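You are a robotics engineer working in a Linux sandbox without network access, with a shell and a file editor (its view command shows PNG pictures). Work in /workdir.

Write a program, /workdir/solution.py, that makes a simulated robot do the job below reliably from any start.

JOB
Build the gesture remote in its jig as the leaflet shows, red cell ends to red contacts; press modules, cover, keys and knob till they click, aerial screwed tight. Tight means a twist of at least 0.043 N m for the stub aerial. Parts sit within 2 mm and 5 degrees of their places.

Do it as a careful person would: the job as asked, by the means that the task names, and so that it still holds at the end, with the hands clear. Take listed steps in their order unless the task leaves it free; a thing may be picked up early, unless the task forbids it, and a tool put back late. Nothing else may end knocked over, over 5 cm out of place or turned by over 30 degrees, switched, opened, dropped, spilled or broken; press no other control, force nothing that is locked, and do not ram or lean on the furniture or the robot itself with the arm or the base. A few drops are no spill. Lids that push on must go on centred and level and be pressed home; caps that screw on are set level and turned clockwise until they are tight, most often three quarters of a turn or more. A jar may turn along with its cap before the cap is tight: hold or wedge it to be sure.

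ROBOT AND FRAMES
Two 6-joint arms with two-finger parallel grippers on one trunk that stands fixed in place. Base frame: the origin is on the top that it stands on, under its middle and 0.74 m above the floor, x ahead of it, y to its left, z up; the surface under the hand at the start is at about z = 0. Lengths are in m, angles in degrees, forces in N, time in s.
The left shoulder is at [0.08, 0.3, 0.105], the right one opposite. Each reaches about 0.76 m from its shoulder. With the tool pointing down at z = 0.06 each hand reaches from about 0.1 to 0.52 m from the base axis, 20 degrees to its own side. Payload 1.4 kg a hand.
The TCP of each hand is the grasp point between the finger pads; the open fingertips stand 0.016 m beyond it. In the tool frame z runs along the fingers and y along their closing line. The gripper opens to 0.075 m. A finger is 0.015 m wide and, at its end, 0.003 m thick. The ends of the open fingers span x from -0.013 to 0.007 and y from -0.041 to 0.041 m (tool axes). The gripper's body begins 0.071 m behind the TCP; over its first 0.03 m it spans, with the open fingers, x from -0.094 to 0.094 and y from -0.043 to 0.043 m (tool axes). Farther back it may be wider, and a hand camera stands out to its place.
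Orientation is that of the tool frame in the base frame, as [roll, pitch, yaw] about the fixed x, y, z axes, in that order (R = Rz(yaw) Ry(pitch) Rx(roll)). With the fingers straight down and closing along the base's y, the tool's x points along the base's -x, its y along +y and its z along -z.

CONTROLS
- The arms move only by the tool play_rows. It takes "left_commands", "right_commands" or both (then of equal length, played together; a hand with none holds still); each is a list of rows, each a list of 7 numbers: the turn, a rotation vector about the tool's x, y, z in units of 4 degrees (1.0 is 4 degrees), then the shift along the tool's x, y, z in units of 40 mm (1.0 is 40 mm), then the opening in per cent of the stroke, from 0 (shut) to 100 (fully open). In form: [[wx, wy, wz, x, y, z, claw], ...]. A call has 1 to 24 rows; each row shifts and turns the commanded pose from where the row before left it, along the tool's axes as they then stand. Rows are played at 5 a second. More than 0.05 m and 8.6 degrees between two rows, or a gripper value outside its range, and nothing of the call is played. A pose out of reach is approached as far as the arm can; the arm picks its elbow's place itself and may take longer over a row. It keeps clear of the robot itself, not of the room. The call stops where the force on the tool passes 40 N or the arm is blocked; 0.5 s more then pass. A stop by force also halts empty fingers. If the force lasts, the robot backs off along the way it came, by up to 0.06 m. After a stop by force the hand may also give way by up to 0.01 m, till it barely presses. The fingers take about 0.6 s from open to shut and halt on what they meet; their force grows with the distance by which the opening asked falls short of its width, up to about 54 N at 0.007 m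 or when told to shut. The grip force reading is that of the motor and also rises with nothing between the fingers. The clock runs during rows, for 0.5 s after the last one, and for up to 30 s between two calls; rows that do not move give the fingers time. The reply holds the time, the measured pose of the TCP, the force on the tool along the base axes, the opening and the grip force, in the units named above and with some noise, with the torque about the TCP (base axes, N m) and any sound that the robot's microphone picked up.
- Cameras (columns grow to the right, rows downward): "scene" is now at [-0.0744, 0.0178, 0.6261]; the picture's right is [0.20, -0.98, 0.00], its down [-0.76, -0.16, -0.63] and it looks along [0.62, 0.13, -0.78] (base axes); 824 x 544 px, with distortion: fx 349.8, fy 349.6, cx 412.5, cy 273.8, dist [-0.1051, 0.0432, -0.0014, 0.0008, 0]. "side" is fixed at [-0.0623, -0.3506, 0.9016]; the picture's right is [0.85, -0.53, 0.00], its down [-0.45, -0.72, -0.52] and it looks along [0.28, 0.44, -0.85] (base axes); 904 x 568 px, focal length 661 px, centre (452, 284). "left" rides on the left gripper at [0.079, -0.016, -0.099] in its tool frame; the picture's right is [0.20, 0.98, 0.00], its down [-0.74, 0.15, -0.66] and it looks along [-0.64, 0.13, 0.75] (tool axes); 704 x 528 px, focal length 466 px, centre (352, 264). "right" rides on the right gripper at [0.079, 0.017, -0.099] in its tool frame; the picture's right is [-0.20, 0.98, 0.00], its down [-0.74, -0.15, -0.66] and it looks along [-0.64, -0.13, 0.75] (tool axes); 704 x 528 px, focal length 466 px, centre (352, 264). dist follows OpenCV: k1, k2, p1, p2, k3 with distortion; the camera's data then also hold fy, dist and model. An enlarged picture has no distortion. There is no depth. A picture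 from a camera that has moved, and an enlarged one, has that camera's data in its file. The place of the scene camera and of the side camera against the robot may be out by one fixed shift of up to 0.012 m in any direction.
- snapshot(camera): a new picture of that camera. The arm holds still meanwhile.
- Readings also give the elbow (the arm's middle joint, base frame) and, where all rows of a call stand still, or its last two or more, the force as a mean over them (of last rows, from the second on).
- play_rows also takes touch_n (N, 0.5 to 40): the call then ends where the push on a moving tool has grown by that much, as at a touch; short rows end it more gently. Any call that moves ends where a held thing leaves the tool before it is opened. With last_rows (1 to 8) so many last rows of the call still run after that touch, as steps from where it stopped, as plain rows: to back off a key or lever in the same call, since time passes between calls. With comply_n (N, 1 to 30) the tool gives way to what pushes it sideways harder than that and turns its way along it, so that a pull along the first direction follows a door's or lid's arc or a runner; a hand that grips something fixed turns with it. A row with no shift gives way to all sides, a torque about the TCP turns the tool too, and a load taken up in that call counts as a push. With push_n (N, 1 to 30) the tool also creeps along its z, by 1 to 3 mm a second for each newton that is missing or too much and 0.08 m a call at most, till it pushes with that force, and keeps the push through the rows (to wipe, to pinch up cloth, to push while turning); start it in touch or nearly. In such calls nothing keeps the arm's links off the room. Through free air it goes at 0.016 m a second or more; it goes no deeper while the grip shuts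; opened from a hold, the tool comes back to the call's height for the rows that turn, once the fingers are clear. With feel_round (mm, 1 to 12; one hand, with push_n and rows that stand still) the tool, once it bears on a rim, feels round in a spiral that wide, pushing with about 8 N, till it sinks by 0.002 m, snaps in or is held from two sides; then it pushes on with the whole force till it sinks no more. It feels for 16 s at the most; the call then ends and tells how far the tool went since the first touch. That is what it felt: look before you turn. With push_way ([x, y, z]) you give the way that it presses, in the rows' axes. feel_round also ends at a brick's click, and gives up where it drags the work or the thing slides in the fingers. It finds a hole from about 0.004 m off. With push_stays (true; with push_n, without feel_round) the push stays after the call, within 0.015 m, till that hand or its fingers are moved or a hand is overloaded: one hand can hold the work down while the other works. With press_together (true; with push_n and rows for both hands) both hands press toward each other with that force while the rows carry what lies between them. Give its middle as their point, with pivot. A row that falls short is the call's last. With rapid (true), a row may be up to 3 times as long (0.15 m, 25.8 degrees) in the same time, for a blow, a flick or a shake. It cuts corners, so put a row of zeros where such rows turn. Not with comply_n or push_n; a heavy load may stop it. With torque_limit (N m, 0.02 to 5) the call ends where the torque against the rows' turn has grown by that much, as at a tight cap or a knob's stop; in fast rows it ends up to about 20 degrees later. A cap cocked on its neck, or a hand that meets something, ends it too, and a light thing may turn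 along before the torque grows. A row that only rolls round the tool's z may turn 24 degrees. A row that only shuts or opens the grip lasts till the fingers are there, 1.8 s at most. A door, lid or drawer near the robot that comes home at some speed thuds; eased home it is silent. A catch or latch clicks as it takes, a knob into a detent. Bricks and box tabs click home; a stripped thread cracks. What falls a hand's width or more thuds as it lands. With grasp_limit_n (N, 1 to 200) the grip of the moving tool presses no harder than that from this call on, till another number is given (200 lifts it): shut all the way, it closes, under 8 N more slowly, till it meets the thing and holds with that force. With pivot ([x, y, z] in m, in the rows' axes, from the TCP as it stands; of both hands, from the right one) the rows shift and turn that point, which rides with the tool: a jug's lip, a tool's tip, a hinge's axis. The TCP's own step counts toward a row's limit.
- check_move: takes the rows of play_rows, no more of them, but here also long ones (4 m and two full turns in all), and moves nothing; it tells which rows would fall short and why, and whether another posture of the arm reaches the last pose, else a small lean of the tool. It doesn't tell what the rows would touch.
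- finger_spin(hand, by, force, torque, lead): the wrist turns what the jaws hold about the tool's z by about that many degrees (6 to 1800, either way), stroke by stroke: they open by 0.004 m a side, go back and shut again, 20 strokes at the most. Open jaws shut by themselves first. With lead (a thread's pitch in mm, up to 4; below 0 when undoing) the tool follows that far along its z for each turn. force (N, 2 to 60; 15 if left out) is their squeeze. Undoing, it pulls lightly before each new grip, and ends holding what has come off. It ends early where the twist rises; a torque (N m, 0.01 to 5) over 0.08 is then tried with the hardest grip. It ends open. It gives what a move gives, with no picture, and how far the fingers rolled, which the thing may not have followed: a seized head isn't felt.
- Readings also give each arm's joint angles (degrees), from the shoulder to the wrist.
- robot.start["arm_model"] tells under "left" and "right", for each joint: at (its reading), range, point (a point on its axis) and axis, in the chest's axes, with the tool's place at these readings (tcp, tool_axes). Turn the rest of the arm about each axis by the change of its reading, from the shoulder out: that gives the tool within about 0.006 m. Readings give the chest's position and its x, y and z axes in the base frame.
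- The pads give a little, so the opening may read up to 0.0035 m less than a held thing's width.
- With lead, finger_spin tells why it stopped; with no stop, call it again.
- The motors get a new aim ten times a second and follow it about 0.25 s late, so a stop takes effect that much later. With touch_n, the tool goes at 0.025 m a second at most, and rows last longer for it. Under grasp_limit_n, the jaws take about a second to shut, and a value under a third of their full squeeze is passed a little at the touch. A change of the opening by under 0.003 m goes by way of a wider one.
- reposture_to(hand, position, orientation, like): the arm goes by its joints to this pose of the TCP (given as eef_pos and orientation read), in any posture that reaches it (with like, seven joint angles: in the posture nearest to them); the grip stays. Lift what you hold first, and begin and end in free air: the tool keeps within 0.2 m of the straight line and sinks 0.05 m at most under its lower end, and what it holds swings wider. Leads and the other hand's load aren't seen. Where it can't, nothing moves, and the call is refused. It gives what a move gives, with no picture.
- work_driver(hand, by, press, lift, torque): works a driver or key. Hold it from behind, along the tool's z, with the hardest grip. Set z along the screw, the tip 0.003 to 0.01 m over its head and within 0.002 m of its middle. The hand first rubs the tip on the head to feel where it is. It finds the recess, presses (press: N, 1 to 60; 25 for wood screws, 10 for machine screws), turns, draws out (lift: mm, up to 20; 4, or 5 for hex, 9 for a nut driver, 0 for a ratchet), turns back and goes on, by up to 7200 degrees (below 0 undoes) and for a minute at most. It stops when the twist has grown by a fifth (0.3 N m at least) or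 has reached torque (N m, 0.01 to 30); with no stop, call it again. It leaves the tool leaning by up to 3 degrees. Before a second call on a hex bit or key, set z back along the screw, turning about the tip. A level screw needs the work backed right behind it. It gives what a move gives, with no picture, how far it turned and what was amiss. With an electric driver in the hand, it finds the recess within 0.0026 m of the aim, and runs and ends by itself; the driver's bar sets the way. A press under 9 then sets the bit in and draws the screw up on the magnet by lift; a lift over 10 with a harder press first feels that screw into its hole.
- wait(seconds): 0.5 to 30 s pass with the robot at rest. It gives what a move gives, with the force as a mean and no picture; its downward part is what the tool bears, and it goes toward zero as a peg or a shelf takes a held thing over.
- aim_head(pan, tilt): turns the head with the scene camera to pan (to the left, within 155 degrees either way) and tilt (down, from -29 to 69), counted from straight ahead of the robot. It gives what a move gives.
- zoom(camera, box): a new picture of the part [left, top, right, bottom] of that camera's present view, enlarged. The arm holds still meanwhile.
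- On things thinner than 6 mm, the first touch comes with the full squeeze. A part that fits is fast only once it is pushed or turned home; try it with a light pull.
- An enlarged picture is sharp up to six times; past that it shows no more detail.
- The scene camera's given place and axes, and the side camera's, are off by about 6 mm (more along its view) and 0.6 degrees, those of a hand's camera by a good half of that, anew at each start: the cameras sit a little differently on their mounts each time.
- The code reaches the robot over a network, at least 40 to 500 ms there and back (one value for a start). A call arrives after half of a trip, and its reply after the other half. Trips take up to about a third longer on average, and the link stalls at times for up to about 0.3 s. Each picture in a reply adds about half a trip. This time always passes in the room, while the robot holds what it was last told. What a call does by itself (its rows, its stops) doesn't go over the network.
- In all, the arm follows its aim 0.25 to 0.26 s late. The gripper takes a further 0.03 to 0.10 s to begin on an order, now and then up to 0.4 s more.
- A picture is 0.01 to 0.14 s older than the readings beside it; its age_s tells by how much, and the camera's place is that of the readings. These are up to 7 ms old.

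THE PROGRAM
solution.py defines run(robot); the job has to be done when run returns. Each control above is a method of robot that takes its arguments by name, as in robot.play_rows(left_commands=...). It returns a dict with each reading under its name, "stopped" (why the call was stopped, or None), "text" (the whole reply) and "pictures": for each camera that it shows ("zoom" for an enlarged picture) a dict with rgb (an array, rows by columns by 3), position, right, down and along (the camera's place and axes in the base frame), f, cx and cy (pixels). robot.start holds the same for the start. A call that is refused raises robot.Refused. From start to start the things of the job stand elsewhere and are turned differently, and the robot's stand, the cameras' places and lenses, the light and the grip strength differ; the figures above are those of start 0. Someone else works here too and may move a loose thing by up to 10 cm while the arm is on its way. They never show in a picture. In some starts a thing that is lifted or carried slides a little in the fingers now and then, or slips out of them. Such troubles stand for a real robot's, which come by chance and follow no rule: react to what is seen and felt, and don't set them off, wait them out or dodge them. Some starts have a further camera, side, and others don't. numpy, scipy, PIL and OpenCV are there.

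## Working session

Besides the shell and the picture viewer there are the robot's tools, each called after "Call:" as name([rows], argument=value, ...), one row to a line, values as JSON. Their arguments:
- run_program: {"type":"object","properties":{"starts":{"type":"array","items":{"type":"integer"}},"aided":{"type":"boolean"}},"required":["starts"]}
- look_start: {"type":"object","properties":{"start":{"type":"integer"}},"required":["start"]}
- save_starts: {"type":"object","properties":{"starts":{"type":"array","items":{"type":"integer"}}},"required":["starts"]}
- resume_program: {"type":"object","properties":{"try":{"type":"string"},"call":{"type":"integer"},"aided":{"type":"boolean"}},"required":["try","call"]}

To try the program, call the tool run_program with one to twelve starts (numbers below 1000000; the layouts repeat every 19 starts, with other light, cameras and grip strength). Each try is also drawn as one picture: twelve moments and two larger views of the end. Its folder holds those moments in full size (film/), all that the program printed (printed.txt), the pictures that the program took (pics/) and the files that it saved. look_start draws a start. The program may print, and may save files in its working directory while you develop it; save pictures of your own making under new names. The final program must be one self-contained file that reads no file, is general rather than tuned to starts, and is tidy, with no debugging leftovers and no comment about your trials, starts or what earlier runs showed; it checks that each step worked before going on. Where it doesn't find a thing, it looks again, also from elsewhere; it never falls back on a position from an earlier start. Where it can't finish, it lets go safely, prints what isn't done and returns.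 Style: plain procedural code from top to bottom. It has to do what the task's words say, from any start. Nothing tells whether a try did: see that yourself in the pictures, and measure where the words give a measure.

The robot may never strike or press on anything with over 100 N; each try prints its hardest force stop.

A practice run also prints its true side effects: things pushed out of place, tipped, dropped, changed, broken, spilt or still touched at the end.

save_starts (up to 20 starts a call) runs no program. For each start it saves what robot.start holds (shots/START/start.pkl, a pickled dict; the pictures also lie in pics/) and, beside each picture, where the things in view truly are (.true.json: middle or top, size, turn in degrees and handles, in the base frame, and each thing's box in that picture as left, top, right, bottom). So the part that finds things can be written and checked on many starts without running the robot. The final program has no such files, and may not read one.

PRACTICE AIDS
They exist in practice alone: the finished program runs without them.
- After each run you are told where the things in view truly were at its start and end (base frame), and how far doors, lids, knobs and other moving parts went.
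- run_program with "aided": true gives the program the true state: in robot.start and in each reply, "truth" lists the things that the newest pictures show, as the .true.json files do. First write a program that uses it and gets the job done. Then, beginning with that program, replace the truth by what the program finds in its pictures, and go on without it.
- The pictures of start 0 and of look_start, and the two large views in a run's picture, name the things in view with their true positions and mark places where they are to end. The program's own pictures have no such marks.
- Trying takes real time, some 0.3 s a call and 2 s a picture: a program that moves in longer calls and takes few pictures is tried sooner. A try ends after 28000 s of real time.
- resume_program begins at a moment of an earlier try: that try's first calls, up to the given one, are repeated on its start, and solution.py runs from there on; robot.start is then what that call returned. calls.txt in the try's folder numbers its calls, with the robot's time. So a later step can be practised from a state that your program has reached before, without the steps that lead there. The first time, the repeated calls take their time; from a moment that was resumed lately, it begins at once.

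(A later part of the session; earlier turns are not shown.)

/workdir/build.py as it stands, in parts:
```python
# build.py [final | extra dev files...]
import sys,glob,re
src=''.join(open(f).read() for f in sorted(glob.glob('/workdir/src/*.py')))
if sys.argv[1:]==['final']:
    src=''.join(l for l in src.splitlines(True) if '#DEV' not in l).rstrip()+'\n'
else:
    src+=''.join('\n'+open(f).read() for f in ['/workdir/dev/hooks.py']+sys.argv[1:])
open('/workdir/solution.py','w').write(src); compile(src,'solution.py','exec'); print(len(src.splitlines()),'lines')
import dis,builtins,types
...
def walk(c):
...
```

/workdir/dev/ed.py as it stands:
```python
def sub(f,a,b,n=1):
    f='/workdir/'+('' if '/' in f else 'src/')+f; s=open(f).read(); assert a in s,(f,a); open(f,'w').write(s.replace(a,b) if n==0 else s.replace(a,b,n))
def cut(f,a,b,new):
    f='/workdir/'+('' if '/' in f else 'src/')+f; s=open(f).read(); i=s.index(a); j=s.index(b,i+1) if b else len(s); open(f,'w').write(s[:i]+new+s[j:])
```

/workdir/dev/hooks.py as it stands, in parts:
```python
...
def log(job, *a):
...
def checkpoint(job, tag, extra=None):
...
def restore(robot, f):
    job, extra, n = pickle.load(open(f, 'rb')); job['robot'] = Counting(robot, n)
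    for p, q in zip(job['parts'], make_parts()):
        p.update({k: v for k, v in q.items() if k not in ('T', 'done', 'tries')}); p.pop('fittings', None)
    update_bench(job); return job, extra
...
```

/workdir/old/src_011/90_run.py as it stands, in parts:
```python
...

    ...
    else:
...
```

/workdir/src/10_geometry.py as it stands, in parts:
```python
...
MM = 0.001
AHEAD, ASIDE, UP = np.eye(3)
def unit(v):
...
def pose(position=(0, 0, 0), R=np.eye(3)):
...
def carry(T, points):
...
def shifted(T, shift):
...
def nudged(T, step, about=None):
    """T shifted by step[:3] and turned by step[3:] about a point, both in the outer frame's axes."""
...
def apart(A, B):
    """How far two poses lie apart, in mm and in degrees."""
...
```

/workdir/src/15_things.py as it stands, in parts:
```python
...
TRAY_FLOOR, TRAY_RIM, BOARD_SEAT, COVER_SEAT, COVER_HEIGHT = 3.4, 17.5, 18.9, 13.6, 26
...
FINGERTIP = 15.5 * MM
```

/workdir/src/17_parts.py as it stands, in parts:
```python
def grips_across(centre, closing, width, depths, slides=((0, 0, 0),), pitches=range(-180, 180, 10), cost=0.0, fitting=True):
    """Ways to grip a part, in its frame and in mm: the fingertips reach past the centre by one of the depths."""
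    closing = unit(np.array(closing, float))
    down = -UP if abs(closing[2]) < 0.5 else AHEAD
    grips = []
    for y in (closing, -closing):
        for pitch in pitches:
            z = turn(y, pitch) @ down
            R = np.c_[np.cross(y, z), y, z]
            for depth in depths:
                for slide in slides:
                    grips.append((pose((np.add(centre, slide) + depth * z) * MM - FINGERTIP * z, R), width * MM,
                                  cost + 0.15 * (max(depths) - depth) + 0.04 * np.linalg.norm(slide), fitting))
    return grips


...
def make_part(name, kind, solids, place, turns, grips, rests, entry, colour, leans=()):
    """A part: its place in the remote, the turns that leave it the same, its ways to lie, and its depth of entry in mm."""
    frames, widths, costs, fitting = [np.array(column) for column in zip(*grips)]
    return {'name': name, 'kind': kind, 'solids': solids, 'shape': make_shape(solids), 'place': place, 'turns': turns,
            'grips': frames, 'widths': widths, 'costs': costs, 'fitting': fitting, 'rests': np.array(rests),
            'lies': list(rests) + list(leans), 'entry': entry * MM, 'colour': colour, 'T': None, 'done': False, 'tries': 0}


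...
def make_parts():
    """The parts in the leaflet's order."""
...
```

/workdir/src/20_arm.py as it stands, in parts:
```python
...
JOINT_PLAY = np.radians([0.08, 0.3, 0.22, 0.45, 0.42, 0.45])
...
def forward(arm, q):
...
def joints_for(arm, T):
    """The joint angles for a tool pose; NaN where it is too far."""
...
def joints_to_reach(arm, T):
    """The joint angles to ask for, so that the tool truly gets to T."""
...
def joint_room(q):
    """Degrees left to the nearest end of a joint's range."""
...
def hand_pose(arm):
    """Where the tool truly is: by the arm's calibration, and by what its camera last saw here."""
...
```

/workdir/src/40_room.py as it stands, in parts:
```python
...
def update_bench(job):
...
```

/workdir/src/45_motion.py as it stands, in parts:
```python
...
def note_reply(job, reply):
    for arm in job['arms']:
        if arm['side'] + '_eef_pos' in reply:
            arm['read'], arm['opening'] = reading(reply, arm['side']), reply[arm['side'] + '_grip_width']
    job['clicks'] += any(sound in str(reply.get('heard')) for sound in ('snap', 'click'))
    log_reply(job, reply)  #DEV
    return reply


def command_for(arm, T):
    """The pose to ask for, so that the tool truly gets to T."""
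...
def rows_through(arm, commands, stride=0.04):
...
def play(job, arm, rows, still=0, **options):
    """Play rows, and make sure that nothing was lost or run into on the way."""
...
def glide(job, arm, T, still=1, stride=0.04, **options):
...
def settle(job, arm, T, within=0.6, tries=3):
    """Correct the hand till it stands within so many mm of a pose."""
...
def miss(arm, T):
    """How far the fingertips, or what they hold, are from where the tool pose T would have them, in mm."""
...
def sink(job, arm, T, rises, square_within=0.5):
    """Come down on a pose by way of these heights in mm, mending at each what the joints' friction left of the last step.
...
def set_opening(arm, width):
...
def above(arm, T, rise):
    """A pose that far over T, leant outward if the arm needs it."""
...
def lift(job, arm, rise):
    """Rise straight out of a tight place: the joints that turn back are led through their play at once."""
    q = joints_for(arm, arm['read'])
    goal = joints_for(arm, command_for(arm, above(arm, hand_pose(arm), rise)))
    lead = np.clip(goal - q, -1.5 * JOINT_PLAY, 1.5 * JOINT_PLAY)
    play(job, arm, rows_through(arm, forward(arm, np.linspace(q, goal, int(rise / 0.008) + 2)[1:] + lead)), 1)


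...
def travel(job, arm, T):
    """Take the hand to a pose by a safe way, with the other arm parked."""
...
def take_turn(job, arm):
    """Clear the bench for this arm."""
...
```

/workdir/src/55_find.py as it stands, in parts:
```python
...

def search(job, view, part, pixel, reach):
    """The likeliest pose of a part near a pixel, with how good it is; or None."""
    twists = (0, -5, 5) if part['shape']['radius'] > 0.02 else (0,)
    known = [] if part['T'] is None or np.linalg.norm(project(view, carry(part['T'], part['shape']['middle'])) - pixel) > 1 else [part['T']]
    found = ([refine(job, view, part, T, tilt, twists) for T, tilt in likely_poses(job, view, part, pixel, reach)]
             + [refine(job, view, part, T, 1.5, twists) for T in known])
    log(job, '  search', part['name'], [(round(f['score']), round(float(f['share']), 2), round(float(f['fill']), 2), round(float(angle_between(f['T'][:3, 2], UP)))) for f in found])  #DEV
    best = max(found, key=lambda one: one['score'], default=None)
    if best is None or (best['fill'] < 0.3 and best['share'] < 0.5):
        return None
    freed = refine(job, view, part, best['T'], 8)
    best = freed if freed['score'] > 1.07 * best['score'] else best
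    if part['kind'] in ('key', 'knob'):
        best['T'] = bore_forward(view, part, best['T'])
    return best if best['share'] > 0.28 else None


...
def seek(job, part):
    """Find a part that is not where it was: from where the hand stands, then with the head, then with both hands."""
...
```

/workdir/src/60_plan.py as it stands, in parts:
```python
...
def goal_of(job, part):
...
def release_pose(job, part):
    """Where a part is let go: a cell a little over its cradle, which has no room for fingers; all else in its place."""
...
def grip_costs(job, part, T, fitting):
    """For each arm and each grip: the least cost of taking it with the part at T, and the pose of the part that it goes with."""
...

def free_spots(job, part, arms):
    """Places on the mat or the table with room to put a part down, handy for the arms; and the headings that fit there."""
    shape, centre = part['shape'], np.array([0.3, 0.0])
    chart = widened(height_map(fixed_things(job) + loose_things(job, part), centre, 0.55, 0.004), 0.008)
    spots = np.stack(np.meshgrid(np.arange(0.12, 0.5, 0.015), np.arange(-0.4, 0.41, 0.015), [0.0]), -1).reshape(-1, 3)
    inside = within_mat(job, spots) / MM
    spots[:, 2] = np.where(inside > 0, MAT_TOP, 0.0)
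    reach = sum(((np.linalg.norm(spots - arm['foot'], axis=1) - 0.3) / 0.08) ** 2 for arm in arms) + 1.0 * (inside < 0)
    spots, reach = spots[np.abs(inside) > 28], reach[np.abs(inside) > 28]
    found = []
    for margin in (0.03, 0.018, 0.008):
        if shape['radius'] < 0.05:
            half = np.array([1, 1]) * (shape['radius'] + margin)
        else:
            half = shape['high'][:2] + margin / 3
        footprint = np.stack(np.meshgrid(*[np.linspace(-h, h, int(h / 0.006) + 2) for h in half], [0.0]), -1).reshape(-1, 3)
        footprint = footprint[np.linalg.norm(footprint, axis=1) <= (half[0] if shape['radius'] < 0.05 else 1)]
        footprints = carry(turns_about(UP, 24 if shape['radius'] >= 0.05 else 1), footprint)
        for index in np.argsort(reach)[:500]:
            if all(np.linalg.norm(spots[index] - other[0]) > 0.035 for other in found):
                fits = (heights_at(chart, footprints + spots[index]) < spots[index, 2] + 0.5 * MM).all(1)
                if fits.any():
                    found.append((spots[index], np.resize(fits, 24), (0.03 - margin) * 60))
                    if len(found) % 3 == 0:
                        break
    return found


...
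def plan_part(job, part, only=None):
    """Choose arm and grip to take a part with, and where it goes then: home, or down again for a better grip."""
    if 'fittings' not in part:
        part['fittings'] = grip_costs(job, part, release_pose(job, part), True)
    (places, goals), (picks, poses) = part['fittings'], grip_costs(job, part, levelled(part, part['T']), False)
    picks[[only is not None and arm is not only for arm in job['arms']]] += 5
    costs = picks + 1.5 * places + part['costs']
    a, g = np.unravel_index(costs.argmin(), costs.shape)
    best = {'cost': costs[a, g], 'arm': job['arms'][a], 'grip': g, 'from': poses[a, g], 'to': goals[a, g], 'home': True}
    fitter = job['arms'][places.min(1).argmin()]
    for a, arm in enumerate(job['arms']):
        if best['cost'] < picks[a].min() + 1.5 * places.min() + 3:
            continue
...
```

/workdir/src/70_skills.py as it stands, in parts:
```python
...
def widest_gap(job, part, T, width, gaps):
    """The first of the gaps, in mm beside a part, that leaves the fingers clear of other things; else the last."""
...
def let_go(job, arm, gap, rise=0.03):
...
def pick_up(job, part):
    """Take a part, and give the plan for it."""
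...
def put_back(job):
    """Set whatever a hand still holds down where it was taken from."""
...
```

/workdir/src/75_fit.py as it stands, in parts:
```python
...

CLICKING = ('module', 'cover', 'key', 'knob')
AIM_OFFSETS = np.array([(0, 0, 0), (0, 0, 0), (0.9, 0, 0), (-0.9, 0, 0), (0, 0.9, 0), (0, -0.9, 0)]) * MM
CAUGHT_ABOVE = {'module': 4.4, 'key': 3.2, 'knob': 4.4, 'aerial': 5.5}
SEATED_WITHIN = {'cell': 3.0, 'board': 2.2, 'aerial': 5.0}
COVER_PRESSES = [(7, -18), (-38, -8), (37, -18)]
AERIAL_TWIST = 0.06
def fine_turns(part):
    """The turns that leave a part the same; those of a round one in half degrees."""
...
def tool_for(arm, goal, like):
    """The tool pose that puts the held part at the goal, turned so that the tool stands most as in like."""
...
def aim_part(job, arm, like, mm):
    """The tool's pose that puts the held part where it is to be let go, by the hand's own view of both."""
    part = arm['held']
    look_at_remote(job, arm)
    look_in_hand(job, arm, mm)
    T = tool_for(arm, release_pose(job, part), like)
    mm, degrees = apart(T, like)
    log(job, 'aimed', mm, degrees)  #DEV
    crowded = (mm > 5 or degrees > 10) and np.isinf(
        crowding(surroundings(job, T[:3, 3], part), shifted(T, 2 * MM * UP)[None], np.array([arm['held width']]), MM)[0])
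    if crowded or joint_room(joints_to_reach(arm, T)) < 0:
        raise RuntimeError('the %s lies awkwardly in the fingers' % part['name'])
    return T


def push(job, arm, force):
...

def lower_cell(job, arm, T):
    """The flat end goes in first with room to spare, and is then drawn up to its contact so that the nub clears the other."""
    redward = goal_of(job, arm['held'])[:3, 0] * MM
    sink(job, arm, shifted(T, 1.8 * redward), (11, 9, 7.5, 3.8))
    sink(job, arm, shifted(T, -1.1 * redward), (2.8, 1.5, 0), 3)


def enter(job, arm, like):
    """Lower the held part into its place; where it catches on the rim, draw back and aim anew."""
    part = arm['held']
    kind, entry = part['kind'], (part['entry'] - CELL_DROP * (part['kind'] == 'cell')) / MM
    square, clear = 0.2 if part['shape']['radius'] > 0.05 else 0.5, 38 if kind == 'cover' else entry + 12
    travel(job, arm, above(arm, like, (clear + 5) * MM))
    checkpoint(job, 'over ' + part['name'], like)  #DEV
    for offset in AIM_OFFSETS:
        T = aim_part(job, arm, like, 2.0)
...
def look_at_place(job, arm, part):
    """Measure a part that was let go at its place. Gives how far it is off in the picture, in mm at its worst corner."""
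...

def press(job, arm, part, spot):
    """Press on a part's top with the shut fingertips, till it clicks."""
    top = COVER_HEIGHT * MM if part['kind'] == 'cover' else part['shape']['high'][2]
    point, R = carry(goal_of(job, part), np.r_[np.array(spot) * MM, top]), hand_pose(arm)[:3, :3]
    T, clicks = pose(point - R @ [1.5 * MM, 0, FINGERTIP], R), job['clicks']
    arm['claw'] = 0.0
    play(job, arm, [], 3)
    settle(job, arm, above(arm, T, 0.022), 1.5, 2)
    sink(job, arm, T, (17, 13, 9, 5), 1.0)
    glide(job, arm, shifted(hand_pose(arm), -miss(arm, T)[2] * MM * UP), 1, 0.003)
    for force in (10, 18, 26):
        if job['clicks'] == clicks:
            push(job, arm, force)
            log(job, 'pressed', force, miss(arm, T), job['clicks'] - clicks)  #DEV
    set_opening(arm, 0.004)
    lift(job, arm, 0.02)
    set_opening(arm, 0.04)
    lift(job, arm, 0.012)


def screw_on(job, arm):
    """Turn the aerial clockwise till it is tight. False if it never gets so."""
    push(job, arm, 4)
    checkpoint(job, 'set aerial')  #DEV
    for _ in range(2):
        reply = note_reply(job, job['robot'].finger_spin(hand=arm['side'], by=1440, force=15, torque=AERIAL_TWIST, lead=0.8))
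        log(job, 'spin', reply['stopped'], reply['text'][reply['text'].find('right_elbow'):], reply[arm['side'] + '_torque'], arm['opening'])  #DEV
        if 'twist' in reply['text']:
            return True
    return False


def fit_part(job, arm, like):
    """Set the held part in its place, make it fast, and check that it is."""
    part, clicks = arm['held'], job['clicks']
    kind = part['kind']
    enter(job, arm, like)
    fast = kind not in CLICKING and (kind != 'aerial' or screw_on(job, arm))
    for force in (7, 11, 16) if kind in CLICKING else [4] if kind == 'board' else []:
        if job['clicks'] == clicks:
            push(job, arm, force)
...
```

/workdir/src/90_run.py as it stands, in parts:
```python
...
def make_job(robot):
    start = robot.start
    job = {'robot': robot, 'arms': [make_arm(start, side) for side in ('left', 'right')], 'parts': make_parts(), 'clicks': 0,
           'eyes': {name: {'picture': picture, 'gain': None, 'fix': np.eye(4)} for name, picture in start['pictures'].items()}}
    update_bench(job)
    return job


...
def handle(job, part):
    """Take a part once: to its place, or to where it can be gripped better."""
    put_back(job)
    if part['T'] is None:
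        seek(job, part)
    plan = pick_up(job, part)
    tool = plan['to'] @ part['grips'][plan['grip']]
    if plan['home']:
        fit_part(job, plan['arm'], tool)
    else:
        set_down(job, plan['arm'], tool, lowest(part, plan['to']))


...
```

```bash
cd /workdir; cat > /tmp/e.py <<'EOF'
import sys; sys.path.insert(0,'dev')
from ed import *
sub('45_motion.py', """    job['clicks'] += any(sound in str(reply.get('heard')) for sound in ('snap', 'click'))
""", """    if job['at work'] and any(sound in str(reply.get('heard')) for sound in ('snap', 'click')):
        job['at work']['fast'] = job['at work']['kind'] in CLICKING
""")
sub('45_motion.py', """        part = arm['held']
        if part is not None and ('left the tool' in str(reply['stopped']) or arm['opening'] < arm['held width'] - 5 * MM):
            arm['held'] = None
            raise RuntimeError('the %s slipped from the fingers' % part['name'])
        if reply['stopped'] and 'touch_n' not in options:
""", """        part, emptied = arm['held'], 'left the tool' in str(reply['stopped'])
        if part is not None and (emptied or arm['opening'] < arm['held width'] - 5 * MM):
            arm['held'] = None
            raise RuntimeError('the %s slipped from the fingers' % part['name'])
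        if emptied:
            return
        if reply['stopped'] and 'touch_n' not in options:
""")
sub('45_motion.py', """    q = joints_for(arm, arm['read'])
    goal = joints_for(arm, command_for(arm, above(arm, hand_pose(arm), rise)))
    lead = np.clip(goal - q, -1.5 * JOINT_PLAY, 1.5 * JOINT_PLAY)
    play(job, arm, rows_through(arm, forward(arm, np.linspace(q, goal, int(rise / 0.008) + 2)[1:] + lead)), 1)
""", """    q, top = joints_for(arm, arm['read']), above(arm, hand_pose(arm), rise)
    goal = joints_for(arm, command_for(arm, top))
    lead = np.clip(goal - q, -1.5 * JOINT_PLAY, 1.5 * JOINT_PLAY)
    play(job, arm, rows_through(arm, forward(arm, np.linspace(q, goal, int(rise / 0.008) + 2)[1:] + lead)), 1)
    if miss(arm, top)[2] < -6:
        glide(job, arm, top)
""")
sub('17_parts.py', """'T': None, 'done': False, 'tries': 0}""", """'T': None, 'fast': False, 'done': False, 'tries': 0}""")
sub('17_parts.py', """def grips_across(""", """CLICKING = ('module', 'cover', 'key', 'knob')


def grips_across(""")
sub('75_fit.py', """CLICKING = ('module', 'cover', 'key', 'knob')
""", "")
cut('75_fit.py', "def lower_cell(", "def enter(", '''def lower_cell(job, arm, T):
    """Dip the flat end in, draw it up to its contact, and level the cell so that the nub clears the other contact."""
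    cell = release_pose(job, arm['held'])
    redward, flat_end = cell[:3, 0] * MM, carry(cell, -25 * MM * AHEAD)
    trials = np.array([nudged(T, np.r_[0, 0, 0, np.radians(dip) * np.cross(cell[:3, 0], UP)], flat_end) for dip in (9, 6, 3, 0)])
    choice = np.r_[joint_room(joints_to_reach(arm, shifted(trials[:3], 0.01 * UP))) > 0, True].argmax()
    dipped = trials[choice]
    sink(job, arm, shifted(dipped, (2.5 - 0.5 * choice) * redward), (13, 10, 7.5, 4.5, 2))
    glide(job, arm, shifted(dipped, 2 * MM * UP - 2.4 * redward), stride=0.003)
    log(job, 'drawn', choice, miss(arm, dipped))  #DEV
    glide(job, arm, shifted(T, 1.5 * MM * UP - 2.4 * redward), stride=0.003)
    sink(job, arm, shifted(T, -2.2 * redward), [0], 3)


''')
cut('75_fit.py', "def press(", None, '''def press(job, arm, part, spot):
    """Press on a part's top with the shut fingertips, till it clicks."""
    top = COVER_HEIGHT * MM if part['kind'] == 'cover' else part['shape']['high'][2]
    point, R = carry(goal_of(job, part), np.r_[np.array(spot) * MM, top]), hand_pose(arm)[:3, :3]
    T = pose(point - R @ [1.5 * MM, 0, FINGERTIP], R)
    arm['claw'] = 0.0
    play(job, arm, [], 3)
    settle(job, arm, above(arm, T, 0.022), 1.5, 2)
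    sink(job, arm, T, (17, 13, 9, 5), 1.0)
    glide(job, arm, shifted(hand_pose(arm), -miss(arm, T)[2] * MM * UP), 1, 0.003)
    for force in (10, 18, 26):
        if not part['fast']:
            push(job, arm, force)
            log(job, 'pressed', force, miss(arm, T), part['fast'])  #DEV
    set_opening(arm, 0.004)
    lift(job, arm, 0.02)
    set_opening(arm, 0.04)
    lift(job, arm, 0.012)


def screw_on(job, arm):
    """Turn the aerial clockwise till it is tight. False if it never gets so."""
    push(job, arm, 4)
    checkpoint(job, 'set aerial')  #DEV
    for _ in range(2):
        reply = note_reply(job, job['robot'].finger_spin(hand=arm['side'], by=1440, force=15, torque=AERIAL_TWIST, lead=0.8))
        log(job, 'spin', reply['stopped'], reply['text'][reply['text'].find('right_elbow'):], reply[arm['side'] + '_torque'], arm['opening'])  #DEV
        if 'twist' in reply['text']:
            return True
    return False


def check_part(job, arm, part):
    """Look whether a part sits in its place, pressing it home if it has yet to click; mark it as done if it does."""
    kind, off = part['kind'], look_at_place(job, arm, part)
    for spot in COVER_PRESSES if kind == 'cover' else [(0, 0)] * 2 if kind in CLICKING else []:
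        if not part['fast'] and off < part['entry'] / MM + 3:
            press(job, arm, part, spot)
            off = look_at_place(job, arm, part)
    if kind in CLICKING:
        part['done'] = part['fast'] or off < 1.5
    else:
        part['done'] = off < SEATED_WITHIN[kind] and (part['fast'] or kind != 'aerial')
    log(job, 'DONE' if part['done'] else 'NOT YET', part['name'], 'fast', part['fast'], 'off', off)  #DEV
    update_bench(job)


def fit_part(job, arm, like):
    """Set the held part in its place, make it fast, let go and check it."""
    part = arm['held']
    kind = part['kind']
    enter(job, arm, like)
    for force in (7, 11, 16) if kind in CLICKING else [4] if kind == 'board' else []:
        if not part['fast']:
            push(job, arm, force)
            log(job, 'pushed', force, miss(arm, tool_for(arm, goal_of(job, part), like)), part['fast'])  #DEV
    if kind == 'aerial':
        part['fast'] = screw_on(job, arm)
    part['T'] = goal_of(job, part)
    if kind == 'aerial':
        let_go(job, arm, 0.02, 0.075)
    else:
        gap = widest_gap(job, part, hand_pose(arm), arm['held width'], (5, 4, 3, 2.5, 2))
        log(job, 'release gap', gap / MM)  #DEV
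        let_go(job, arm, gap)
    check_part(job, arm, part)


def look_over(job, part):
    """Give a part that lies about in its place another look, and another press."""
    mm, degrees = apart(part['T'] @ fine_turns(part), goal_of(job, part))
    if np.any((mm < part['entry'] / MM + 2) & (degrees < 15)) and (part['kind'] != 'aerial' or part['fast']):
        costs, goals = fittings(job, part)
        a, g = np.unravel_index((costs + part['costs']).argmin(), costs.shape)
        arm = job['arms'][a]
        take_turn(job, arm)
        set_opening(arm, part['widths'][g] + 0.02)
        travel(job, arm, above(arm, goals[a, g] @ part['grips'][g], 0.075 if part['kind'] == 'aerial' else 0.04))
        check_part(job, arm, part)


''')
sub('60_plan.py', """def free_spots(""", """def fittings(job, part):
    if 'fittings' not in part:
        part['fittings'] = grip_costs(job, part, release_pose(job, part), True)
    return part['fittings']


def free_spots(""")
sub('60_plan.py', """    if 'fittings' not in part:
        part['fittings'] = grip_costs(job, part, release_pose(job, part), True)
    (places, goals), (picks, poses) = part['fittings'], grip_costs""", """    (places, goals), (picks, poses) = fittings(job, part), grip_costs""")
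sub('90_run.py', "'parts': make_parts(), 'clicks': 0,", "'parts': make_parts(), 'at work': None,")
sub('90_run.py', """    put_back(job)
    if part['T'] is None:
        seek(job, part)
    plan = pick_up(job, part)
""", """    put_back(job)
    job['at work'] = part
    if part['T'] is None:
        seek(job, part)
    look_over(job, part)
    if part['done']:
        return
    plan = pick_up(job, part)
""")
sub('55_find.py', """    best = max(found, key=lambda one: one['score'], default=None)
    if best is None or""", """    best = max([one for one in found if not is_twin(job, view, part, one['T'])], key=lambda one: one['score'], default=None)
    if best is None or""")
sub('55_find.py', """def search(""", """def is_twin(job, view, part, T):
    \"\"\"Whether a part at T would show just where another of its sort is known to be.\"\"\"
    sight = unit(carry(T, part['shape']['middle']) - view['T'][:3, 3])
    return any(np.linalg.norm(np.cross(carry(other['T'], other['shape']['middle']) - view['T'][:3, 3], sight)) < 6 * MM
               for other in job['parts'] if other is not part and other['name'] == part['name'] and other['T'] is not None)


def search(""")
sub('dev/hooks.py', "('T', 'done', 'tries')", "('T', 'done', 'tries', 'fast')")
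EOF
python /tmp/e.py; python build.py; grep -n "clicks" src/*.py dev/hooks.py; rm -rf runs/*/pics
```

```text
2252 lines
src/75_fit.py:122:    """Press on a part's top with the shut fingertips, till it clicks."""
```

```bash
cd /workdir; cat > /tmp/e.py <<'EOF'
import sys; sys.path.insert(0,'dev')
from ed import *
sub('45_motion.py', """    if job['at work'] and any(sound in str(reply.get('heard')) for sound in ('snap', 'click')):
        job['at work']['fast'] = job['at work']['kind'] in CLICKING
""", """    if any(sound in str(reply.get('heard')) for sound in ('snap', 'click')) and job['at work']['kind'] in CLICKING:
        job['at work']['fast'] = True
""")
sub('90_run.py', "'parts': make_parts(), 'at work': None,", "'parts': parts, 'at work': parts[0],")
sub('90_run.py', "    start = robot.start\n", "    start, parts = robot.start, make_parts()\n")
EOF
python /tmp/e.py; python build.py
```

```text
2252 lines
```

Call:
run_program(starts=[27,37,20], aided=true)

```text
start 27: the program ran to its end; ended at 1659 s after 931 calls; force stops 0; side effects: none; picture: runs/016_start27/film.png
truly, at the start (base frame, m): red-tipped cell middle [0.241, 0.341, 0.025], turned 178.0 degrees; red-tipped cell middle [0.161, -0.096, 0.007], turned 165.0 degrees; red-tipped cell middle [0.376, -0.134, 0.025], turned -70.0 degrees; main board middle [0.44, 0.225, 0.043], turned -90.0 degrees; tilt module middle [0.505, 0.08, 0.024], turned -69.0 degrees; screen module middle [0.438, -0.036, 0.025], turned 97.0 degrees; radio module middle [0.204, -0.368, 0.007], turned 111.0 degrees; buzzer middle [0.358, 0.329, 0.025], turned 82.0 degrees; remote cover middle [0.402, -0.342, 0.034], turned 131.0 degrees; blue key cap middle [0.242, -0.034, 0.024],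 turned 19.0 degrees; purple key cap middle [0.224, -0.173, 0.024], turned -25.0 degrees; yellow key cap middle [0.487, -0.218, 0.024], turned 105.0 degrees; green key cap middle [0.285, -0.343, 0.006], turned 148.0 degrees; red key cap middle [0.485, -0.142, 0.024], turned 123.0 degrees; white key cap middle [0.176, -0.06, 0.006], turned -168.0 degrees; speed knob middle [0.369, 0.294, 0.026], turned -81.0 degrees
truly, at the end (base frame, m): red-tipped cell middle [0.351, 0.009, 0.028], turned 90.0 degrees; red-tipped cell middle [0.322, 0.009, 0.028], turned -90.0 degrees; red-tipped cell middle [0.378, 0.009, 0.028], turned -90.0 degrees; main board middle [0.351, 0.01, 0.052], turned -90.0 degrees; tilt module middle [0.381, 0.055, 0.045], turned -90.0 degrees; screen module middle [0.379, 0.01, 0.046], turned 89.0 degrees; radio module middle [0.381, -0.033, 0.045], turned -90.0 degrees; buzzer middle [0.331, 0.043, 0.046], turned -90.0 degrees; remote cover middle [0.351, 0.01, 0.049], turned -90.0 degrees; blue key cap middle [0.347, 0.018, 0.064], turned -28.0 degrees; purple key cap middle [0.347, -0.012, 0.064], turned 46.0 degrees; yellow key cap middle [0.347, -0.042, 0.064], turned 140.0 degrees; green key cap middle [0.318, 0.018, 0.064], turned 46.0 degrees; red key cap middle [0.318, -0.012, 0.064], turned -6.0 degrees; white key cap middle [0.318, -0.042, 0.064], turned 157.0 degrees; speed knob middle [0.331, 0.07, 0.066], turned 128.0 degrees
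Stopped: gave up on the aerial.
Not fitted: aerial.

start 37: the program ran to its end; ended at 1738 s after 1199 calls; force stops 0; side effects: none; picture: runs/016_start37/film.png
truly, at the start (base frame, m): red-tipped cell middle [0.166, 0.062, 0.007], turned -166.0 degrees; red-tipped cell middle [0.484, 0.065, 0.025], turned -91.0 degrees; red-tipped cell middle [0.225, 0.36, 0.025], turned -74.0 degrees; main board middle [0.44, 0.275, 0.043], turned -90.0 degrees; tilt module middle [0.231, 0.123, 0.024], turned -28.0 degrees; screen module middle [0.173, -0.124, 0.007], turned 154.0 degrees; radio module middle [0.245, -0.251, 0.025], turned 117.0 degrees; buzzer middle [0.458, -0.016, 0.025], turned -48.0 degrees; remote cover middle [0.426, -0.212, 0.036], turned -120.0 degrees; blue key cap middle [0.285, -0.046, 0.024], turned -180.0 degrees; purple key cap middle [0.302, -0.338, 0.006], turned 151.0 degrees; yellow key cap middle [0.367, -0.064, 0.024], turned -12.0 degrees; green key cap middle [0.191, -0.17, 0.008], turned -111.0 degrees; red key cap middle [0.268, -0.33, 0.006], turned -167.0 degrees; white key cap middle [0.161, 0.101, 0.006], turned 150.0 degrees; speed knob middle [0.325, 0.376, 0.026], turned -90.0 degrees
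truly, at the end (base frame, m): red-tipped cell middle [0.344, 0.042, 0.037], turned 91.0 degrees; red-tipped cell middle [0.316, 0.042, 0.037], turned -89.0 degrees; red-tipped cell middle [0.372, 0.042, 0.037], turned -89.0 degrees; main board middle [0.344, 0.042, 0.061], turned -89.0 degrees; tilt module middle [0.373, 0.087, 0.054], turned -90.0 degrees; screen module middle [0.372, 0.042, 0.055], turned 91.0 degrees; radio module middle [0.375, -0.001, 0.054], turned -89.0 degrees; buzzer middle [0.323, 0.074, 0.055], turned -89.0 degrees; remote cover middle [0.344, 0.042, 0.058], turned -89.0 degrees; blue key cap middle [0.34, 0.05, 0.073], turned -41.0 degrees; purple key cap middle [0.34, 0.02, 0.073], turned -114.0 degrees; yellow key cap middle [0.341, -0.01, 0.073], turned -71.0 degrees; green key cap middle [0.311, 0.049, 0.073], turned 55.0 degrees; red key cap middle [0.311, 0.019, 0.073], turned 16.0 degrees; white key cap middle [0.312, -0.011, 0.074], turned -45.0 degrees; speed knob middle [0.323, 0.101, 0.075], turned 73.0 degrees
Trying again: the aerial is not where it was.
Stopped: gave up on the aerial.
Not fitted: aerial.

start 20: the program ran to its end; ended at 712 s after 526 calls; force stops 0; side effects: none; picture: runs/016_start20/film.png
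truly, at the start (base frame, m): red-tipped cell middle [0.26, 0.418, 0.017], turned 109.0 degrees; red-tipped cell middle [0.154, -0.087, 0.007], turned -113.0 degrees; red-tipped cell middle [0.318, 0.38, 0.025], turned 87.0 degrees; main board middle [0.44, 0.275, 0.043], turned -90.0 degrees; tilt module middle [0.383, -0.279, 0.024], turned 122.0 degrees; screen module middle [0.349, -0.213, 0.025], turned 124.0 degrees; radio module middle [0.479, 0.004, 0.025], turned -172.0 degrees; buzzer middle [0.229, 0.323, 0.025], turned -4.0 degrees; remote cover middle [0.44, -0.155, 0.036], turned -90.0 degrees; blue key cap middle [0.175, -0.184, 0.006], turned -20.0 degrees; purple key cap middle [0.345, -0.11, 0.024], turned 95.0 degrees; yellow key cap middle [0.174, -0.083, 0.008], turned 174.0 degrees; green key cap middle [0.311, -0.126, 0.024], turned -85.0 degrees; red key cap middle [0.215, -0.314, 0.006], turned 6.0 degrees; white key cap middle [0.163, -0.261, 0.006], turned 83.0 degrees; speed knob middle [0.338, 0.222, 0.026], turned -70.0 degrees
truly, at the end (base frame, m): red-tipped cell middle [0.35, 0.061, 0.028], turned 90.0 degrees; red-tipped cell middle [0.378, 0.06, 0.028], turned -91.0 degrees; red-tipped cell middle [0.318, 0.38, 0.025], turned 87.0 degrees; main board middle [0.44, 0.275, 0.043], turned -90.0 degrees; tilt module middle [0.383, -0.279, 0.024], turned 122.0 degrees; screen module middle [0.349, -0.213, 0.025], turned 125.0 degrees; radio module middle [0.479, 0.004, 0.025], turned -172.0 degrees; buzzer middle [0.229, 0.323, 0.025], turned -3.0 degrees; remote cover middle [0.44, -0.155, 0.036], turned -90.0 degrees; blue key cap middle [0.175, -0.184, 0.006], turned -20.0 degrees; purple key cap middle [0.345, -0.11,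 0.024], turned 95.0 degrees; yellow key cap middle [0.174, -0.083, 0.008], turned 174.0 degrees; green key cap middle [0.311, -0.126, 0.024], turned -85.0 degrees; red key cap middle [0.215, -0.314, 0.006], turned 6.0 degrees; white key cap middle [0.163, -0.261, 0.006], turned 83.0 degrees; speed knob middle [0.338, 0.222, 0.026], turned -70.0 degrees
Trying again: no way to grip the cell.
Trying again: no way to grip the cell.
Trying again: no way to grip the cell.
Trying again: no way to grip the cell.
Trying again: no way to grip the cell.
Trying again: no way to grip the cell.
Trying again: no way to grip the cell.
Trying again: no way to grip the cell.
Trying again: no way to grip the cell.
Stopped: gave up on the cell.
Not fitted: cell, board, screen module, tilt module, radio module, buzzer, cover, blue key, purple key, yellow key, green key, red key, white key, knob, aerial.
```

```bash
cd /workdir; rm -rf runs/*/pics; W=330 ./lg 16 27 400 'placed|lowered|ERR|stopped|DONE|NOT YET|pushed|pressed|spin|heard|END' | grep -v "view" | head -120 | cut -c1-150; ./lg 16 27 400 'spin' | head -3
```

```text
  154   38 lowered cell [-3.2 -0.7 -1.2]
  158   39 placed cell [48.9 35.5 17.4] [-0.5 0.2 -0.0 1.6 0.5 0.5] off 0.94
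  158   39 DONE cell fast False off 0.94
  202   41 lowered cell [-0.4 0.2 -0.3]
  205   41 placed cell [69.6 64.1 34.3] [0.6 0.5 -0.0 0.5 -1.5 0.1] off 0.88
  205   41 DONE cell fast False off 0.88
  257   44 lowered cell [-1.2 2.6 -3.1]
  260   44 placed cell [51.9 15.6 9.4] [0.2 1.0 -0.8 0.1 -0.3 0.1] off 0.20
  260   44 DONE cell fast False off 0.20
  305   45 lowered board [-0.5 -0.6 -0.8]
  308   45 pushed 4 [-0.3 -0.2 -1.4] False
  311   46 placed board [47.5 35.2 29.1] [0.1 -0.6 -0.9 -0.1 -1.5 0.2] off 1.25
  311   46 DONE board fast False off 1.25
  355   47 lowered screen module [-0.1 -0.9 2.9]
  357   47 pushed 7 [-0.1 -1.0 1.0] False
  359   47   reply 226  {'heard': 'snap'} F [0.2 0.2 0.1] [4.0 3.2 13.6]
  359   47 pushed 11 [-0.5 -0.9 -1.7] True
  364   48 placed screen module [44.8 43.8 31.3] [-0.1 0.2 0.1 0.4 0.5 -0.4] off 0.41
  364   48 DONE screen module fast True off 0.41
  410   49 lowered tilt module [0.2 -0.8 2.8]
  412   49 pushed 7 [0.1 -0.9 1.2] False
  414   49   reply 266  {'heard': 'snap'} F [1.0 0.0 11.2] [-1.2 -0.7 0.9]
  414   49 pushed 11 [-0.1 -1.1 -1.5] True
  418   50 placed tilt module [37.3 33.7 30.9] [0.0 -0.7 -1.1 -0.3 1.0 0.1] off 0.44
  418   50 DONE tilt module fast True off 0.44
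  462   51 lowered radio module [-0.9 -0.2 2.2]
  464   51   reply 299  {'heard': 'snap'} F [-0.2 1.1 -0.1] [2.4 1.0 7.3]
  464   51 pushed 7 [-0.8 -0.2 0.1] True
  467   51 placed radio module [43.8 44.1 43.4] [0.4 -0.1 0.3 0.4 -1.3 -0.3] off 0.50
  467   51 DONE radio module fast True off 0.50
  511   53 lowered buzzer [0.6 0.2 1.8]
  513   53   reply 334  {'heard': 'snap'} F [2.7 -3.6 9.3] [0.0 0.2 0.2]
  513   53 pushed 7 [0.8 0.6 -0.4] True
  516   53 placed buzzer [47.0 46.2 46.7] [0.0 -0.0 -0.6 0.3 -0.4 -0.3] off 0.28
  516   53 DONE buzzer fast True off 0.28
  563   54 lowered cover [-1.5 -0.0 2.9]
  565   54 pushed 7 [-1.4 0.2 0.6] False
  568   54 pushed 11 [-1.3 0.6 0.5] False
  570   54 pushed 16 [-1.9 0.7 -0.5] False
  574   55 placed cover [63.9 63.5 63.6] [-0.3 0.2 -0.1 -0.0 0.1 -0.3] off 0.88
  586   55   reply 384  {'heard': 'snap'} F [-1.0 0.0 0.3] [1.4 1.3 4.8]
  588   55 placed cover [66.4 66.0 37.2] [0.0 0.3 -0.9 -0.1 -0.2 -0.2] off 0.53
  588   55 DONE cover fast True off 0.53
  634   57 lowered blue key [-0.9 -0.3 0.7]
  636   57 pushed 7 [-0.8 -0.3 0.2] False
  639   57   reply 421  {'heard': 'snap'} F [0.6 -0.7 9.7] [0.3 -0.2 -0.3]
  639   57 pushed 11 [-1.3 -0.6 -1.1] True
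  642   58 placed blue key [75.1 74.5 74.7] [-0.0 -0.4 0.5 0.1 0.1 1.4] off 0.45
  642   58 DONE blue key fast True off 0.45
  686   60 lowered purple key [0.4 -0.8 1.4]
  689   60   reply 457  {'heard': 'snap'} F [0.3 -0.1 0.9] [0.4 0.0 8.1]
  689   60 pushed 7 [0.2 -0.7 -0.1] True
  692   60 placed purple key [74.6 75.2 75.2] [-0.1 0.0 1.1 0.1 -0.0 0.1] off 0.62
  692   60 DONE purple key fast True off 0.62
  728   62 lowered yellow key [-0.3 0.2 2.0]
  730   62 pushed 7 [-0.5 0.6 1.8] False
  732   62   reply 490  {'heard': 'snap'} F [-0.6 0.2 -0.1] [3.9 -1.1 12.3]
  732   62 pushed 11 [-0.5 0.4 0.0] True
  735   63 placed yellow key [65.8 66.8 66.7] [-0.1 0.3 0.2 -0.2 -0.1 -0.2] off 0.22
  735   63 DONE yellow key fast True off 0.22
  777   64 lowered green key [-0.6 -0.7 0.9]
  780   64 pushed 7 [-0.3 -0.9 0.5] False
  782   65   reply 525  {'heard': 'snap'} F [-0.1 0.8 -0.1] [-1.5 -0.1 10.3]
  782   65 pushed 11 [-0.4 -0.9 -1.2] True
  785   65 placed green key [49.7 51.0 50.7] [0.2 0.3 0.9 0.0 -0.1 0.7] off 0.58
  785   65 DONE green key fast True off 0.58
  830   67 lowered red key [-0.7 -0.3 0.2]
  832   67   reply 557  {'heard': 'snap'} F [0.1 0.3 -0.8] [-0.9 -0.3 8.0]
  832   67 pushed 7 [-0.9 -0.3 -1.0] True
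  835   68 placed red key [62.0 62.3 10.7] [0.2 -0.5 0.5 -0.0 -0.3 -0.3] off 0.34
  835   68 DONE red key fast True off 0.34
  869   69 lowered white key [0.8 -2.2 2.2]
  871   70 pushed 7 [0.9 -2.4 2.1] False
  874   70   reply 591  {'heard': 'snap'} F [0.5 0.2 -0.7] [0.0 4.1 11.7]
  874   70 pushed 11 [0.5 -2.3 0.7] True
  877   70 placed white key [76.4 77.2 77.1] [0.5 -0.4 1.2 -0.1 -0.3 -0.5] off 0.36
  877   70 DONE white key fast True off 0.36
  923   72   reply 626  {'heard': 'snap'} F [0.4 0.8 3.0] [-0.1 -0.6 0.2]
  923   72 lowered knob [-0.7 -0.4 1.2]
  926   73 placed knob [59.0 59.3 58.3] [0.2 0.6 0.5 0.4 2.0 0.3] off 0.88
  926   73 DONE knob fast True off 0.88
 1013   77 lowered aerial [-0.6 -0.7 2.4]
 1039   77 spin the arm has no room for the strokes right_elbow: [0.1831, -0.232, 0.3401]
stopped: the arm has no room for the strokes [-0.06, -0.03, 0.03] 0.01
 1063   77 spin the arm has no room for the strokes right_elbow: [0.1858, -0.2331, 0.339]
stopped: the arm has no room for the strokes [-0.03, -0.05, 0.02] 0.01
 1068   78 placed aerial [66.7 69.4 67.3] [0.1 -0.7 0.6 0.4 -0.6 0.3] off 1.54
 1068   78 NOT YET aerial fast False off 1.54
 1097   79 lowered aerial [-0.7 -0.0 2.5]
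 1121   80 spin the arm has no room for the strokes right_elbow: [0.182, -0.2338, 0.3409]
stopped: the arm has no room for the strokes [-0.04, -0.06, 0.01] 0.01
 1143   80 spin the grip shut on nothing right_elbow: [0.1839, -0.2338, 0.3401]
stopped: the grip shut on nothing [-0.05, 0.02, 0.02] 0.00
 1147   80 placed aerial [67.4 72.0 70.1] [0.3 -0.2 0.7 0.5 -0.5 0.8] off 1.14
 1147   80 NOT YET aerial fast False off 1.14
 1178   82 lowered aerial [-1.2 0.0 2.5]
 1202   82 spin the arm has no room for the strokes right_elbow: [0.181, -0.2339, 0.341]
stopped: the arm has no room for the strokes [-0.09, -0.04, 0.01] 0.01
 1226   82 spin the arm has no room for the strokes right_elbow: [0.1831, -0.2351, 0.341]
stopped: the arm has no room for the strokes [-0.05, -0.12, -0.01] 0.01
 1230   83 placed aerial [68.7 73.2 71.9] [-0.3 -0.3 0.6 0.3 -0.5 -0.1] off 1.39
 1230   83 NOT YET aerial fast False off 1.39
 1261   85 lowered aerial [-0.9 -0.3 2.3]
 1288   86 spin the arm has no room for the strokes right_elbow: [0.1789, -0.231, 0.341]
stopped: the arm has no room for the strokes [-0.09, -0.01, 0.02] 0.01
 1312   86 spin the arm has no room for the strokes right_elbow: [0.1862, -0.227, 0.337]
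stopped: the arm has no room for the strokes [-0.02, -0.06, 0.08] 0.01
 1317   86 placed aerial [67.1 72.2 70.8] [0.3 -0.9 0.8 0.6 -0.3 -2.8] off 1.94
 1317   86 NOT YET aerial fast False off 1.94
 1348   88 lowered aerial [-0.7 0.3 2.8]
 1372   88 spin the arm has no room for the strokes right_elbow: [0.1809, -0.2338, 0.3411]
stopped: the arm has no room for the strokes [-0.02, -0.09, 0.03] 0.01
 1395   88 spin the arm has no room for the strokes right_elbow: [0.1869, -0.2309, 0.338]
stopped: the arm has no room for the strokes [-0.04, -0.03, 0.09] 0.01
 1399   88 placed aerial [66.6 72.1 70.6] [0.0 -0.7 0.7 0.4 -0.7 0.1] off 1.75
 1399   88 NOT YET aerial fast False off 1.75
 1429   90 lowered aerial [-0.5 -0.7 2.5]
 1453   90 spin the arm has no room for the strokes right_elbow: [0.183, -0.2328, 0.3401]
stopped: the arm has no room for the strokes [-0.11, -0.04, 0.06] 0.01
 1482   90 spin the grip shut on nothing right_elbow: [0.184, -0.233, 0.3401]
 1039   77 spin the arm has no room for the strokes right_elbow: [0.1831, -0.232, 0.3401]
 1063   77 spin the arm has no room for the strokes right_elbow: [0.1858, -0.2331, 0.339]
 1121   80 spin the arm has no room for the strokes right_elbow: [0.182, -0.2338, 0.3409]
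```

```bash
cd /workdir; grep -n -i spin runs/016_start27/calls.txt | head -3; ls runs/016_start27 runs/016_start27/cp | tr '\n' ' ' | cut -c1-1500; echo; W=200 ./lg 16 27 2000 | awk '$1>=926 && $1<=1070' | grep -v 'sink\|locate\|remote' | head -50
```

```text
685:685 1039.4 s finger_spin
686:686 1063.2 s finger_spin
718:718 1121.1 s finger_spin
runs/016_start27: calls.txt cp end_truth.json end_zoom.jpg film film.png log.txt printed.txt solution.py v  runs/016_start27/cp: 0054_calibrated.pkl 0068_over_cell.pkl 0087_after_cell.pkl 0103_over_cell.pkl 0122_after_cell.pkl 0139_over_cell.pkl 0160_after_cell.pkl 0178_over_board.pkl 0193_after_board.pkl 0210_over_screen_module.pkl 0231_after_screen_module.pkl 0247_over_tilt_module.pkl 0270_after_tilt_module.pkl 0286_over_radio_module.pkl 0303_after_radio_module.pkl 0319_over_buzzer.pkl 0338_after_buzzer.pkl 0354_over_cover.pkl 0387_after_cover.pkl 0404_over_blue_key.pkl 0425_after_blue_key.pkl 0440_over_purple_key.pkl 0461_after_purple_key.pkl 0474_over_yellow_key.pkl 0494_after_yellow_key.pkl 0508_over_green_key.pkl 0529_after_green_key.pkl 0542_over_red_key.pkl 0561_after_red_key.pkl 0574_over_white_key.pkl 0595_after_white_key.pkl 0611_over_knob.pkl 0631_after_knob.pkl 0650_after_aerial.pkl 0668_over_aerial.pkl 0684_set_aerial.pkl 0690_after_aerial.pkl 0703_over_aerial.pkl 0717_set_aerial.pkl 0723_after_aerial.pkl 0736_over_aerial.pkl 0751_set_aerial.pkl 0757_after_aerial.pkl 0769_over_aerial.pkl 0786_set_aerial.pkl 0792_after_aerial.pkl 0804_over_aerial.pkl 0822_set_aerial.pkl 0828_after_aerial.pkl 0842_over_aerial.pkl 0856_set_aerial.pkl 0862_after_aerial.pkl 0873_over_aerial.pkl 0887_set_aerial.pkl 0893_after_aerial.pkl 0906_over_aerial.pkl 0921_set_aerial.pkl 0927_after_aerial.pkl 

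  926   73 placed knob [59.0 59.3 58.3] [0.2 0.6 0.5 0.4 2.0 0.3] off 0.88
  926   73    truth knob [3.1 -11.0 -0.1] yaw 129.00 tilt 0 z [40.0 57.0]
  926   73 DONE knob fast True off 0.88
  926   73 checkpoint 631 after knob
  926   73 plan aerial left 4.49 False tilt 0.08 243.08 3.11
  931   74 look aerial (0.80 0.57) [0.1 1.4 0.5] 0.49 18.53
  931   74 plan aerial left 4.17 False tilt 0.49 3.31 1.88
  941   74 grip 13.00 11.80 [0.7 0.2 0.8] gap 5.00
  949   74 in hand aerial 0.53 [0.0 -0.1 -0.7 0.1 -0.3 -0.2] w 11.80
  955   75 look aerial (0.79 0.60) [0.9 -0.3 1.0] 0.34 1.37
  955   75 checkpoint 650 after aerial
  955   75 plan aerial right 1.94 True tilt 0.34 604.18 117.35
  976   76 look aerial (0.77 0.73) [-1.7 3.4 -1.7] 0.30 -1.68
  976   76 plan aerial right 1.16 True tilt 0.30 4.09 0.95
  986   76 grip 13.00 11.80 [-0.9 -0.1 -1.0] gap 5.00
 1000   76 checkpoint 668 over aerial
 1000   77 in hand aerial 0.67 [0.3 0.2 0.3 -0.4 0.2 0.0] w 11.80
 1000   77 aimed 1.11 0.43
 1006   77 in hand aerial 0.68 [-0.0 0.0 0.1 0.0 0.1 0.1] w 11.80
 1006   77 aimed 1.05 0.50
 1011   77 over aerial [0.5 0.5 9.0] [0.0 0.0 0.0]
 1013   77 lowered aerial [-0.6 -0.7 2.4]
 1016   77 checkpoint 684 set aerial
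 1039   77   reply 685 the arm has no room for the strokes {'fingers rolled': 3.0, 'strokes': 3} F [0.7 0.3 0.1] [-4.0 -0.1 -0.3]
 1039   77 spin the arm has no room for the strokes right_elbow: [0.1831, -0.232, 0.3401]
 1063   77   reply 686 the arm has no room for the strokes {'fingers rolled': 3.0, 'strokes': 3} F [0.5 -0.6 -0.2] [-6.1 -3.1 -2.1]
 1063   77 spin the arm has no room for the strokes right_elbow: [0.1858, -0.2331, 0.339]
 1068   78 placed aerial [66.7 69.4 67.3] [0.1 -0.7 0.6 0.4 -0.6 0.3] off 1.54
 1068   78 NOT YET aerial fast False off 1.54
 1068   78 checkpoint 690 after aerial
 1068   78 plan aerial right 1.89 True tilt 0.71 10.57 12.72
```

```bash
cd /workdir; W=150 ./lg 16 37 2000 'lowered|ERR|stopped|DONE|NOT YET|pressed|spin|END|thud' | head -70; ./lg 16 37 1 END
```

```text
  193   38 lowered cell [2.7 -1.8 3.9]
  196   38 DONE cell fast False off 2.51
  237   40 lowered cell [-3.7 2.1 2.2]
  240   40 NOT YET cell fast False off 5.44
  242   41 NOT YET cell fast False off 5.44
  271   43 lowered cell [-2.6 1.1 2.3]
  274   43 NOT YET cell fast False off 6.61
  277   44 NOT YET cell fast False off 5.41
  305   47 lowered cell [-0.7 0.6 0.9]
  308   47 NOT YET cell fast False off 4.97
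  341   48 lowered cell [2.2 0.7 3.2]
  344   49 NOT YET cell fast False off 7.09
  347   49 NOT YET cell fast False off 6.44
  377   52 lowered cell [0.5 2.5 -0.5]
  380   52 DONE cell fast False off 0.50
  383   52 DONE cell fast False off 0.38
  414   54 lowered board [4.6 1.4 3.8]
  419   54 NOT YET board fast False off 8.34
  421   55 NOT YET board fast False off 8.32
  450   56 lowered board [0.3 0.1 4.3]
  456   56 NOT YET board fast False off 7.51
  459   57 NOT YET board fast False off 7.25
  484   58 lowered board [-0.1 0.1 -0.5]
  490   58 DONE board fast False off 1.09
  521   59 lowered screen module [-0.2 -0.1 2.5]
  526   59 DONE screen module fast True off 0.78
  560   60 lowered tilt module [0.3 0.8 2.2]
  568   61 DONE tilt module fast True off 0.67
  612   62 lowered radio module [0.2 -0.4 0.8]
  618   63 DONE radio module fast True off 0.49
  647   65 lowered buzzer [0.3 -0.1 0.5]
  653   65 DONE buzzer fast True off 0.30
  683   67 lowered cover [-0.1 -0.2 2.6]
  692   67 DONE cover fast True off 1.10
  742   69 lowered blue key [1.0 0.2 0.9]
  747   69 DONE blue key fast True off 0.85
  789   71 lowered purple key [-0.0 0.1 1.2]
  798   72 DONE purple key fast True off 0.81
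  830   74 lowered yellow key [-0.2 -0.1 1.7]
  836   74 DONE yellow key fast True off 0.48
  952   83 lowered green key [-0.3 0.4 1.0]
  957   83 DONE green key fast True off 0.43
 1003   85 lowered red key [-0.9 0.5 0.5]
 1013   86 DONE red key fast True off 0.22
 1049   88 lowered white key [0.1 1.2 2.7]
 1059   89 NOT YET white key fast False off inf
 1085   90 NOT YET white key fast False off inf
 1159   96 lowered white key [-1.0 -0.4 1.4]
 1180   97 pressed 10 [0.7 1.1 -0.0] False
 1182   97 pressed 18 [0.1 0.5 -1.5] False
 1184   97 pressed 26 [-0.8 1.8 -5.2] False
 1201   97 pressed 10 [0.6 0.3 0.5] False
 1203   97 pressed 18 [0.9 0.8 -0.9] False
 1206   97 pressed 26 [-0.2 2.3 -4.6] False
 1209   98 DONE white key fast False off 0.38
 1250  100 lowered knob [0.1 0.9 0.7]
 1253  100 DONE knob fast True off 0.29
 1330  104 lowered aerial [-0.4 -0.4 2.3]
 1350  104 spin the arm has no room for the strokes right_elbow: [0.1872, -0.2021, 0.3289]
stopped: the arm has no room for the strokes [0.05, -0.01, 0.06] 0.01
 1368  104 spin the arm has no room for the strokes right_elbow: [0.1872, -0.2041, 0.3291]
stopped: the arm has no room for the strokes [0.04, -0.02, 0.06] 0.01
 1372  105 NOT YET aerial fast False off 1.64
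 1403  107 lowered aerial [-1.6 1.3 4.1]
 1429  107 spin the arm has no room for the strokes right_elbow: [0.1849, -0.2129, 0.3341]
stopped: the arm has no room for the strokes [-0.02, -0.01, 0.0] 0.01
 1457  107 spin the arm has no room for the strokes right_elbow: [0.1849, -0.2129, 0.3341]
stopped: the arm has no room for the strokes [-0.1, -0.02, 0.04] 0.01
 1462  107 NOT YET aerial fast False off 1.12
 1489  109 lowered aerial [0.2 -2.1 5.0]
 1738  124 END 1198 ['aerial'] MB 251
```

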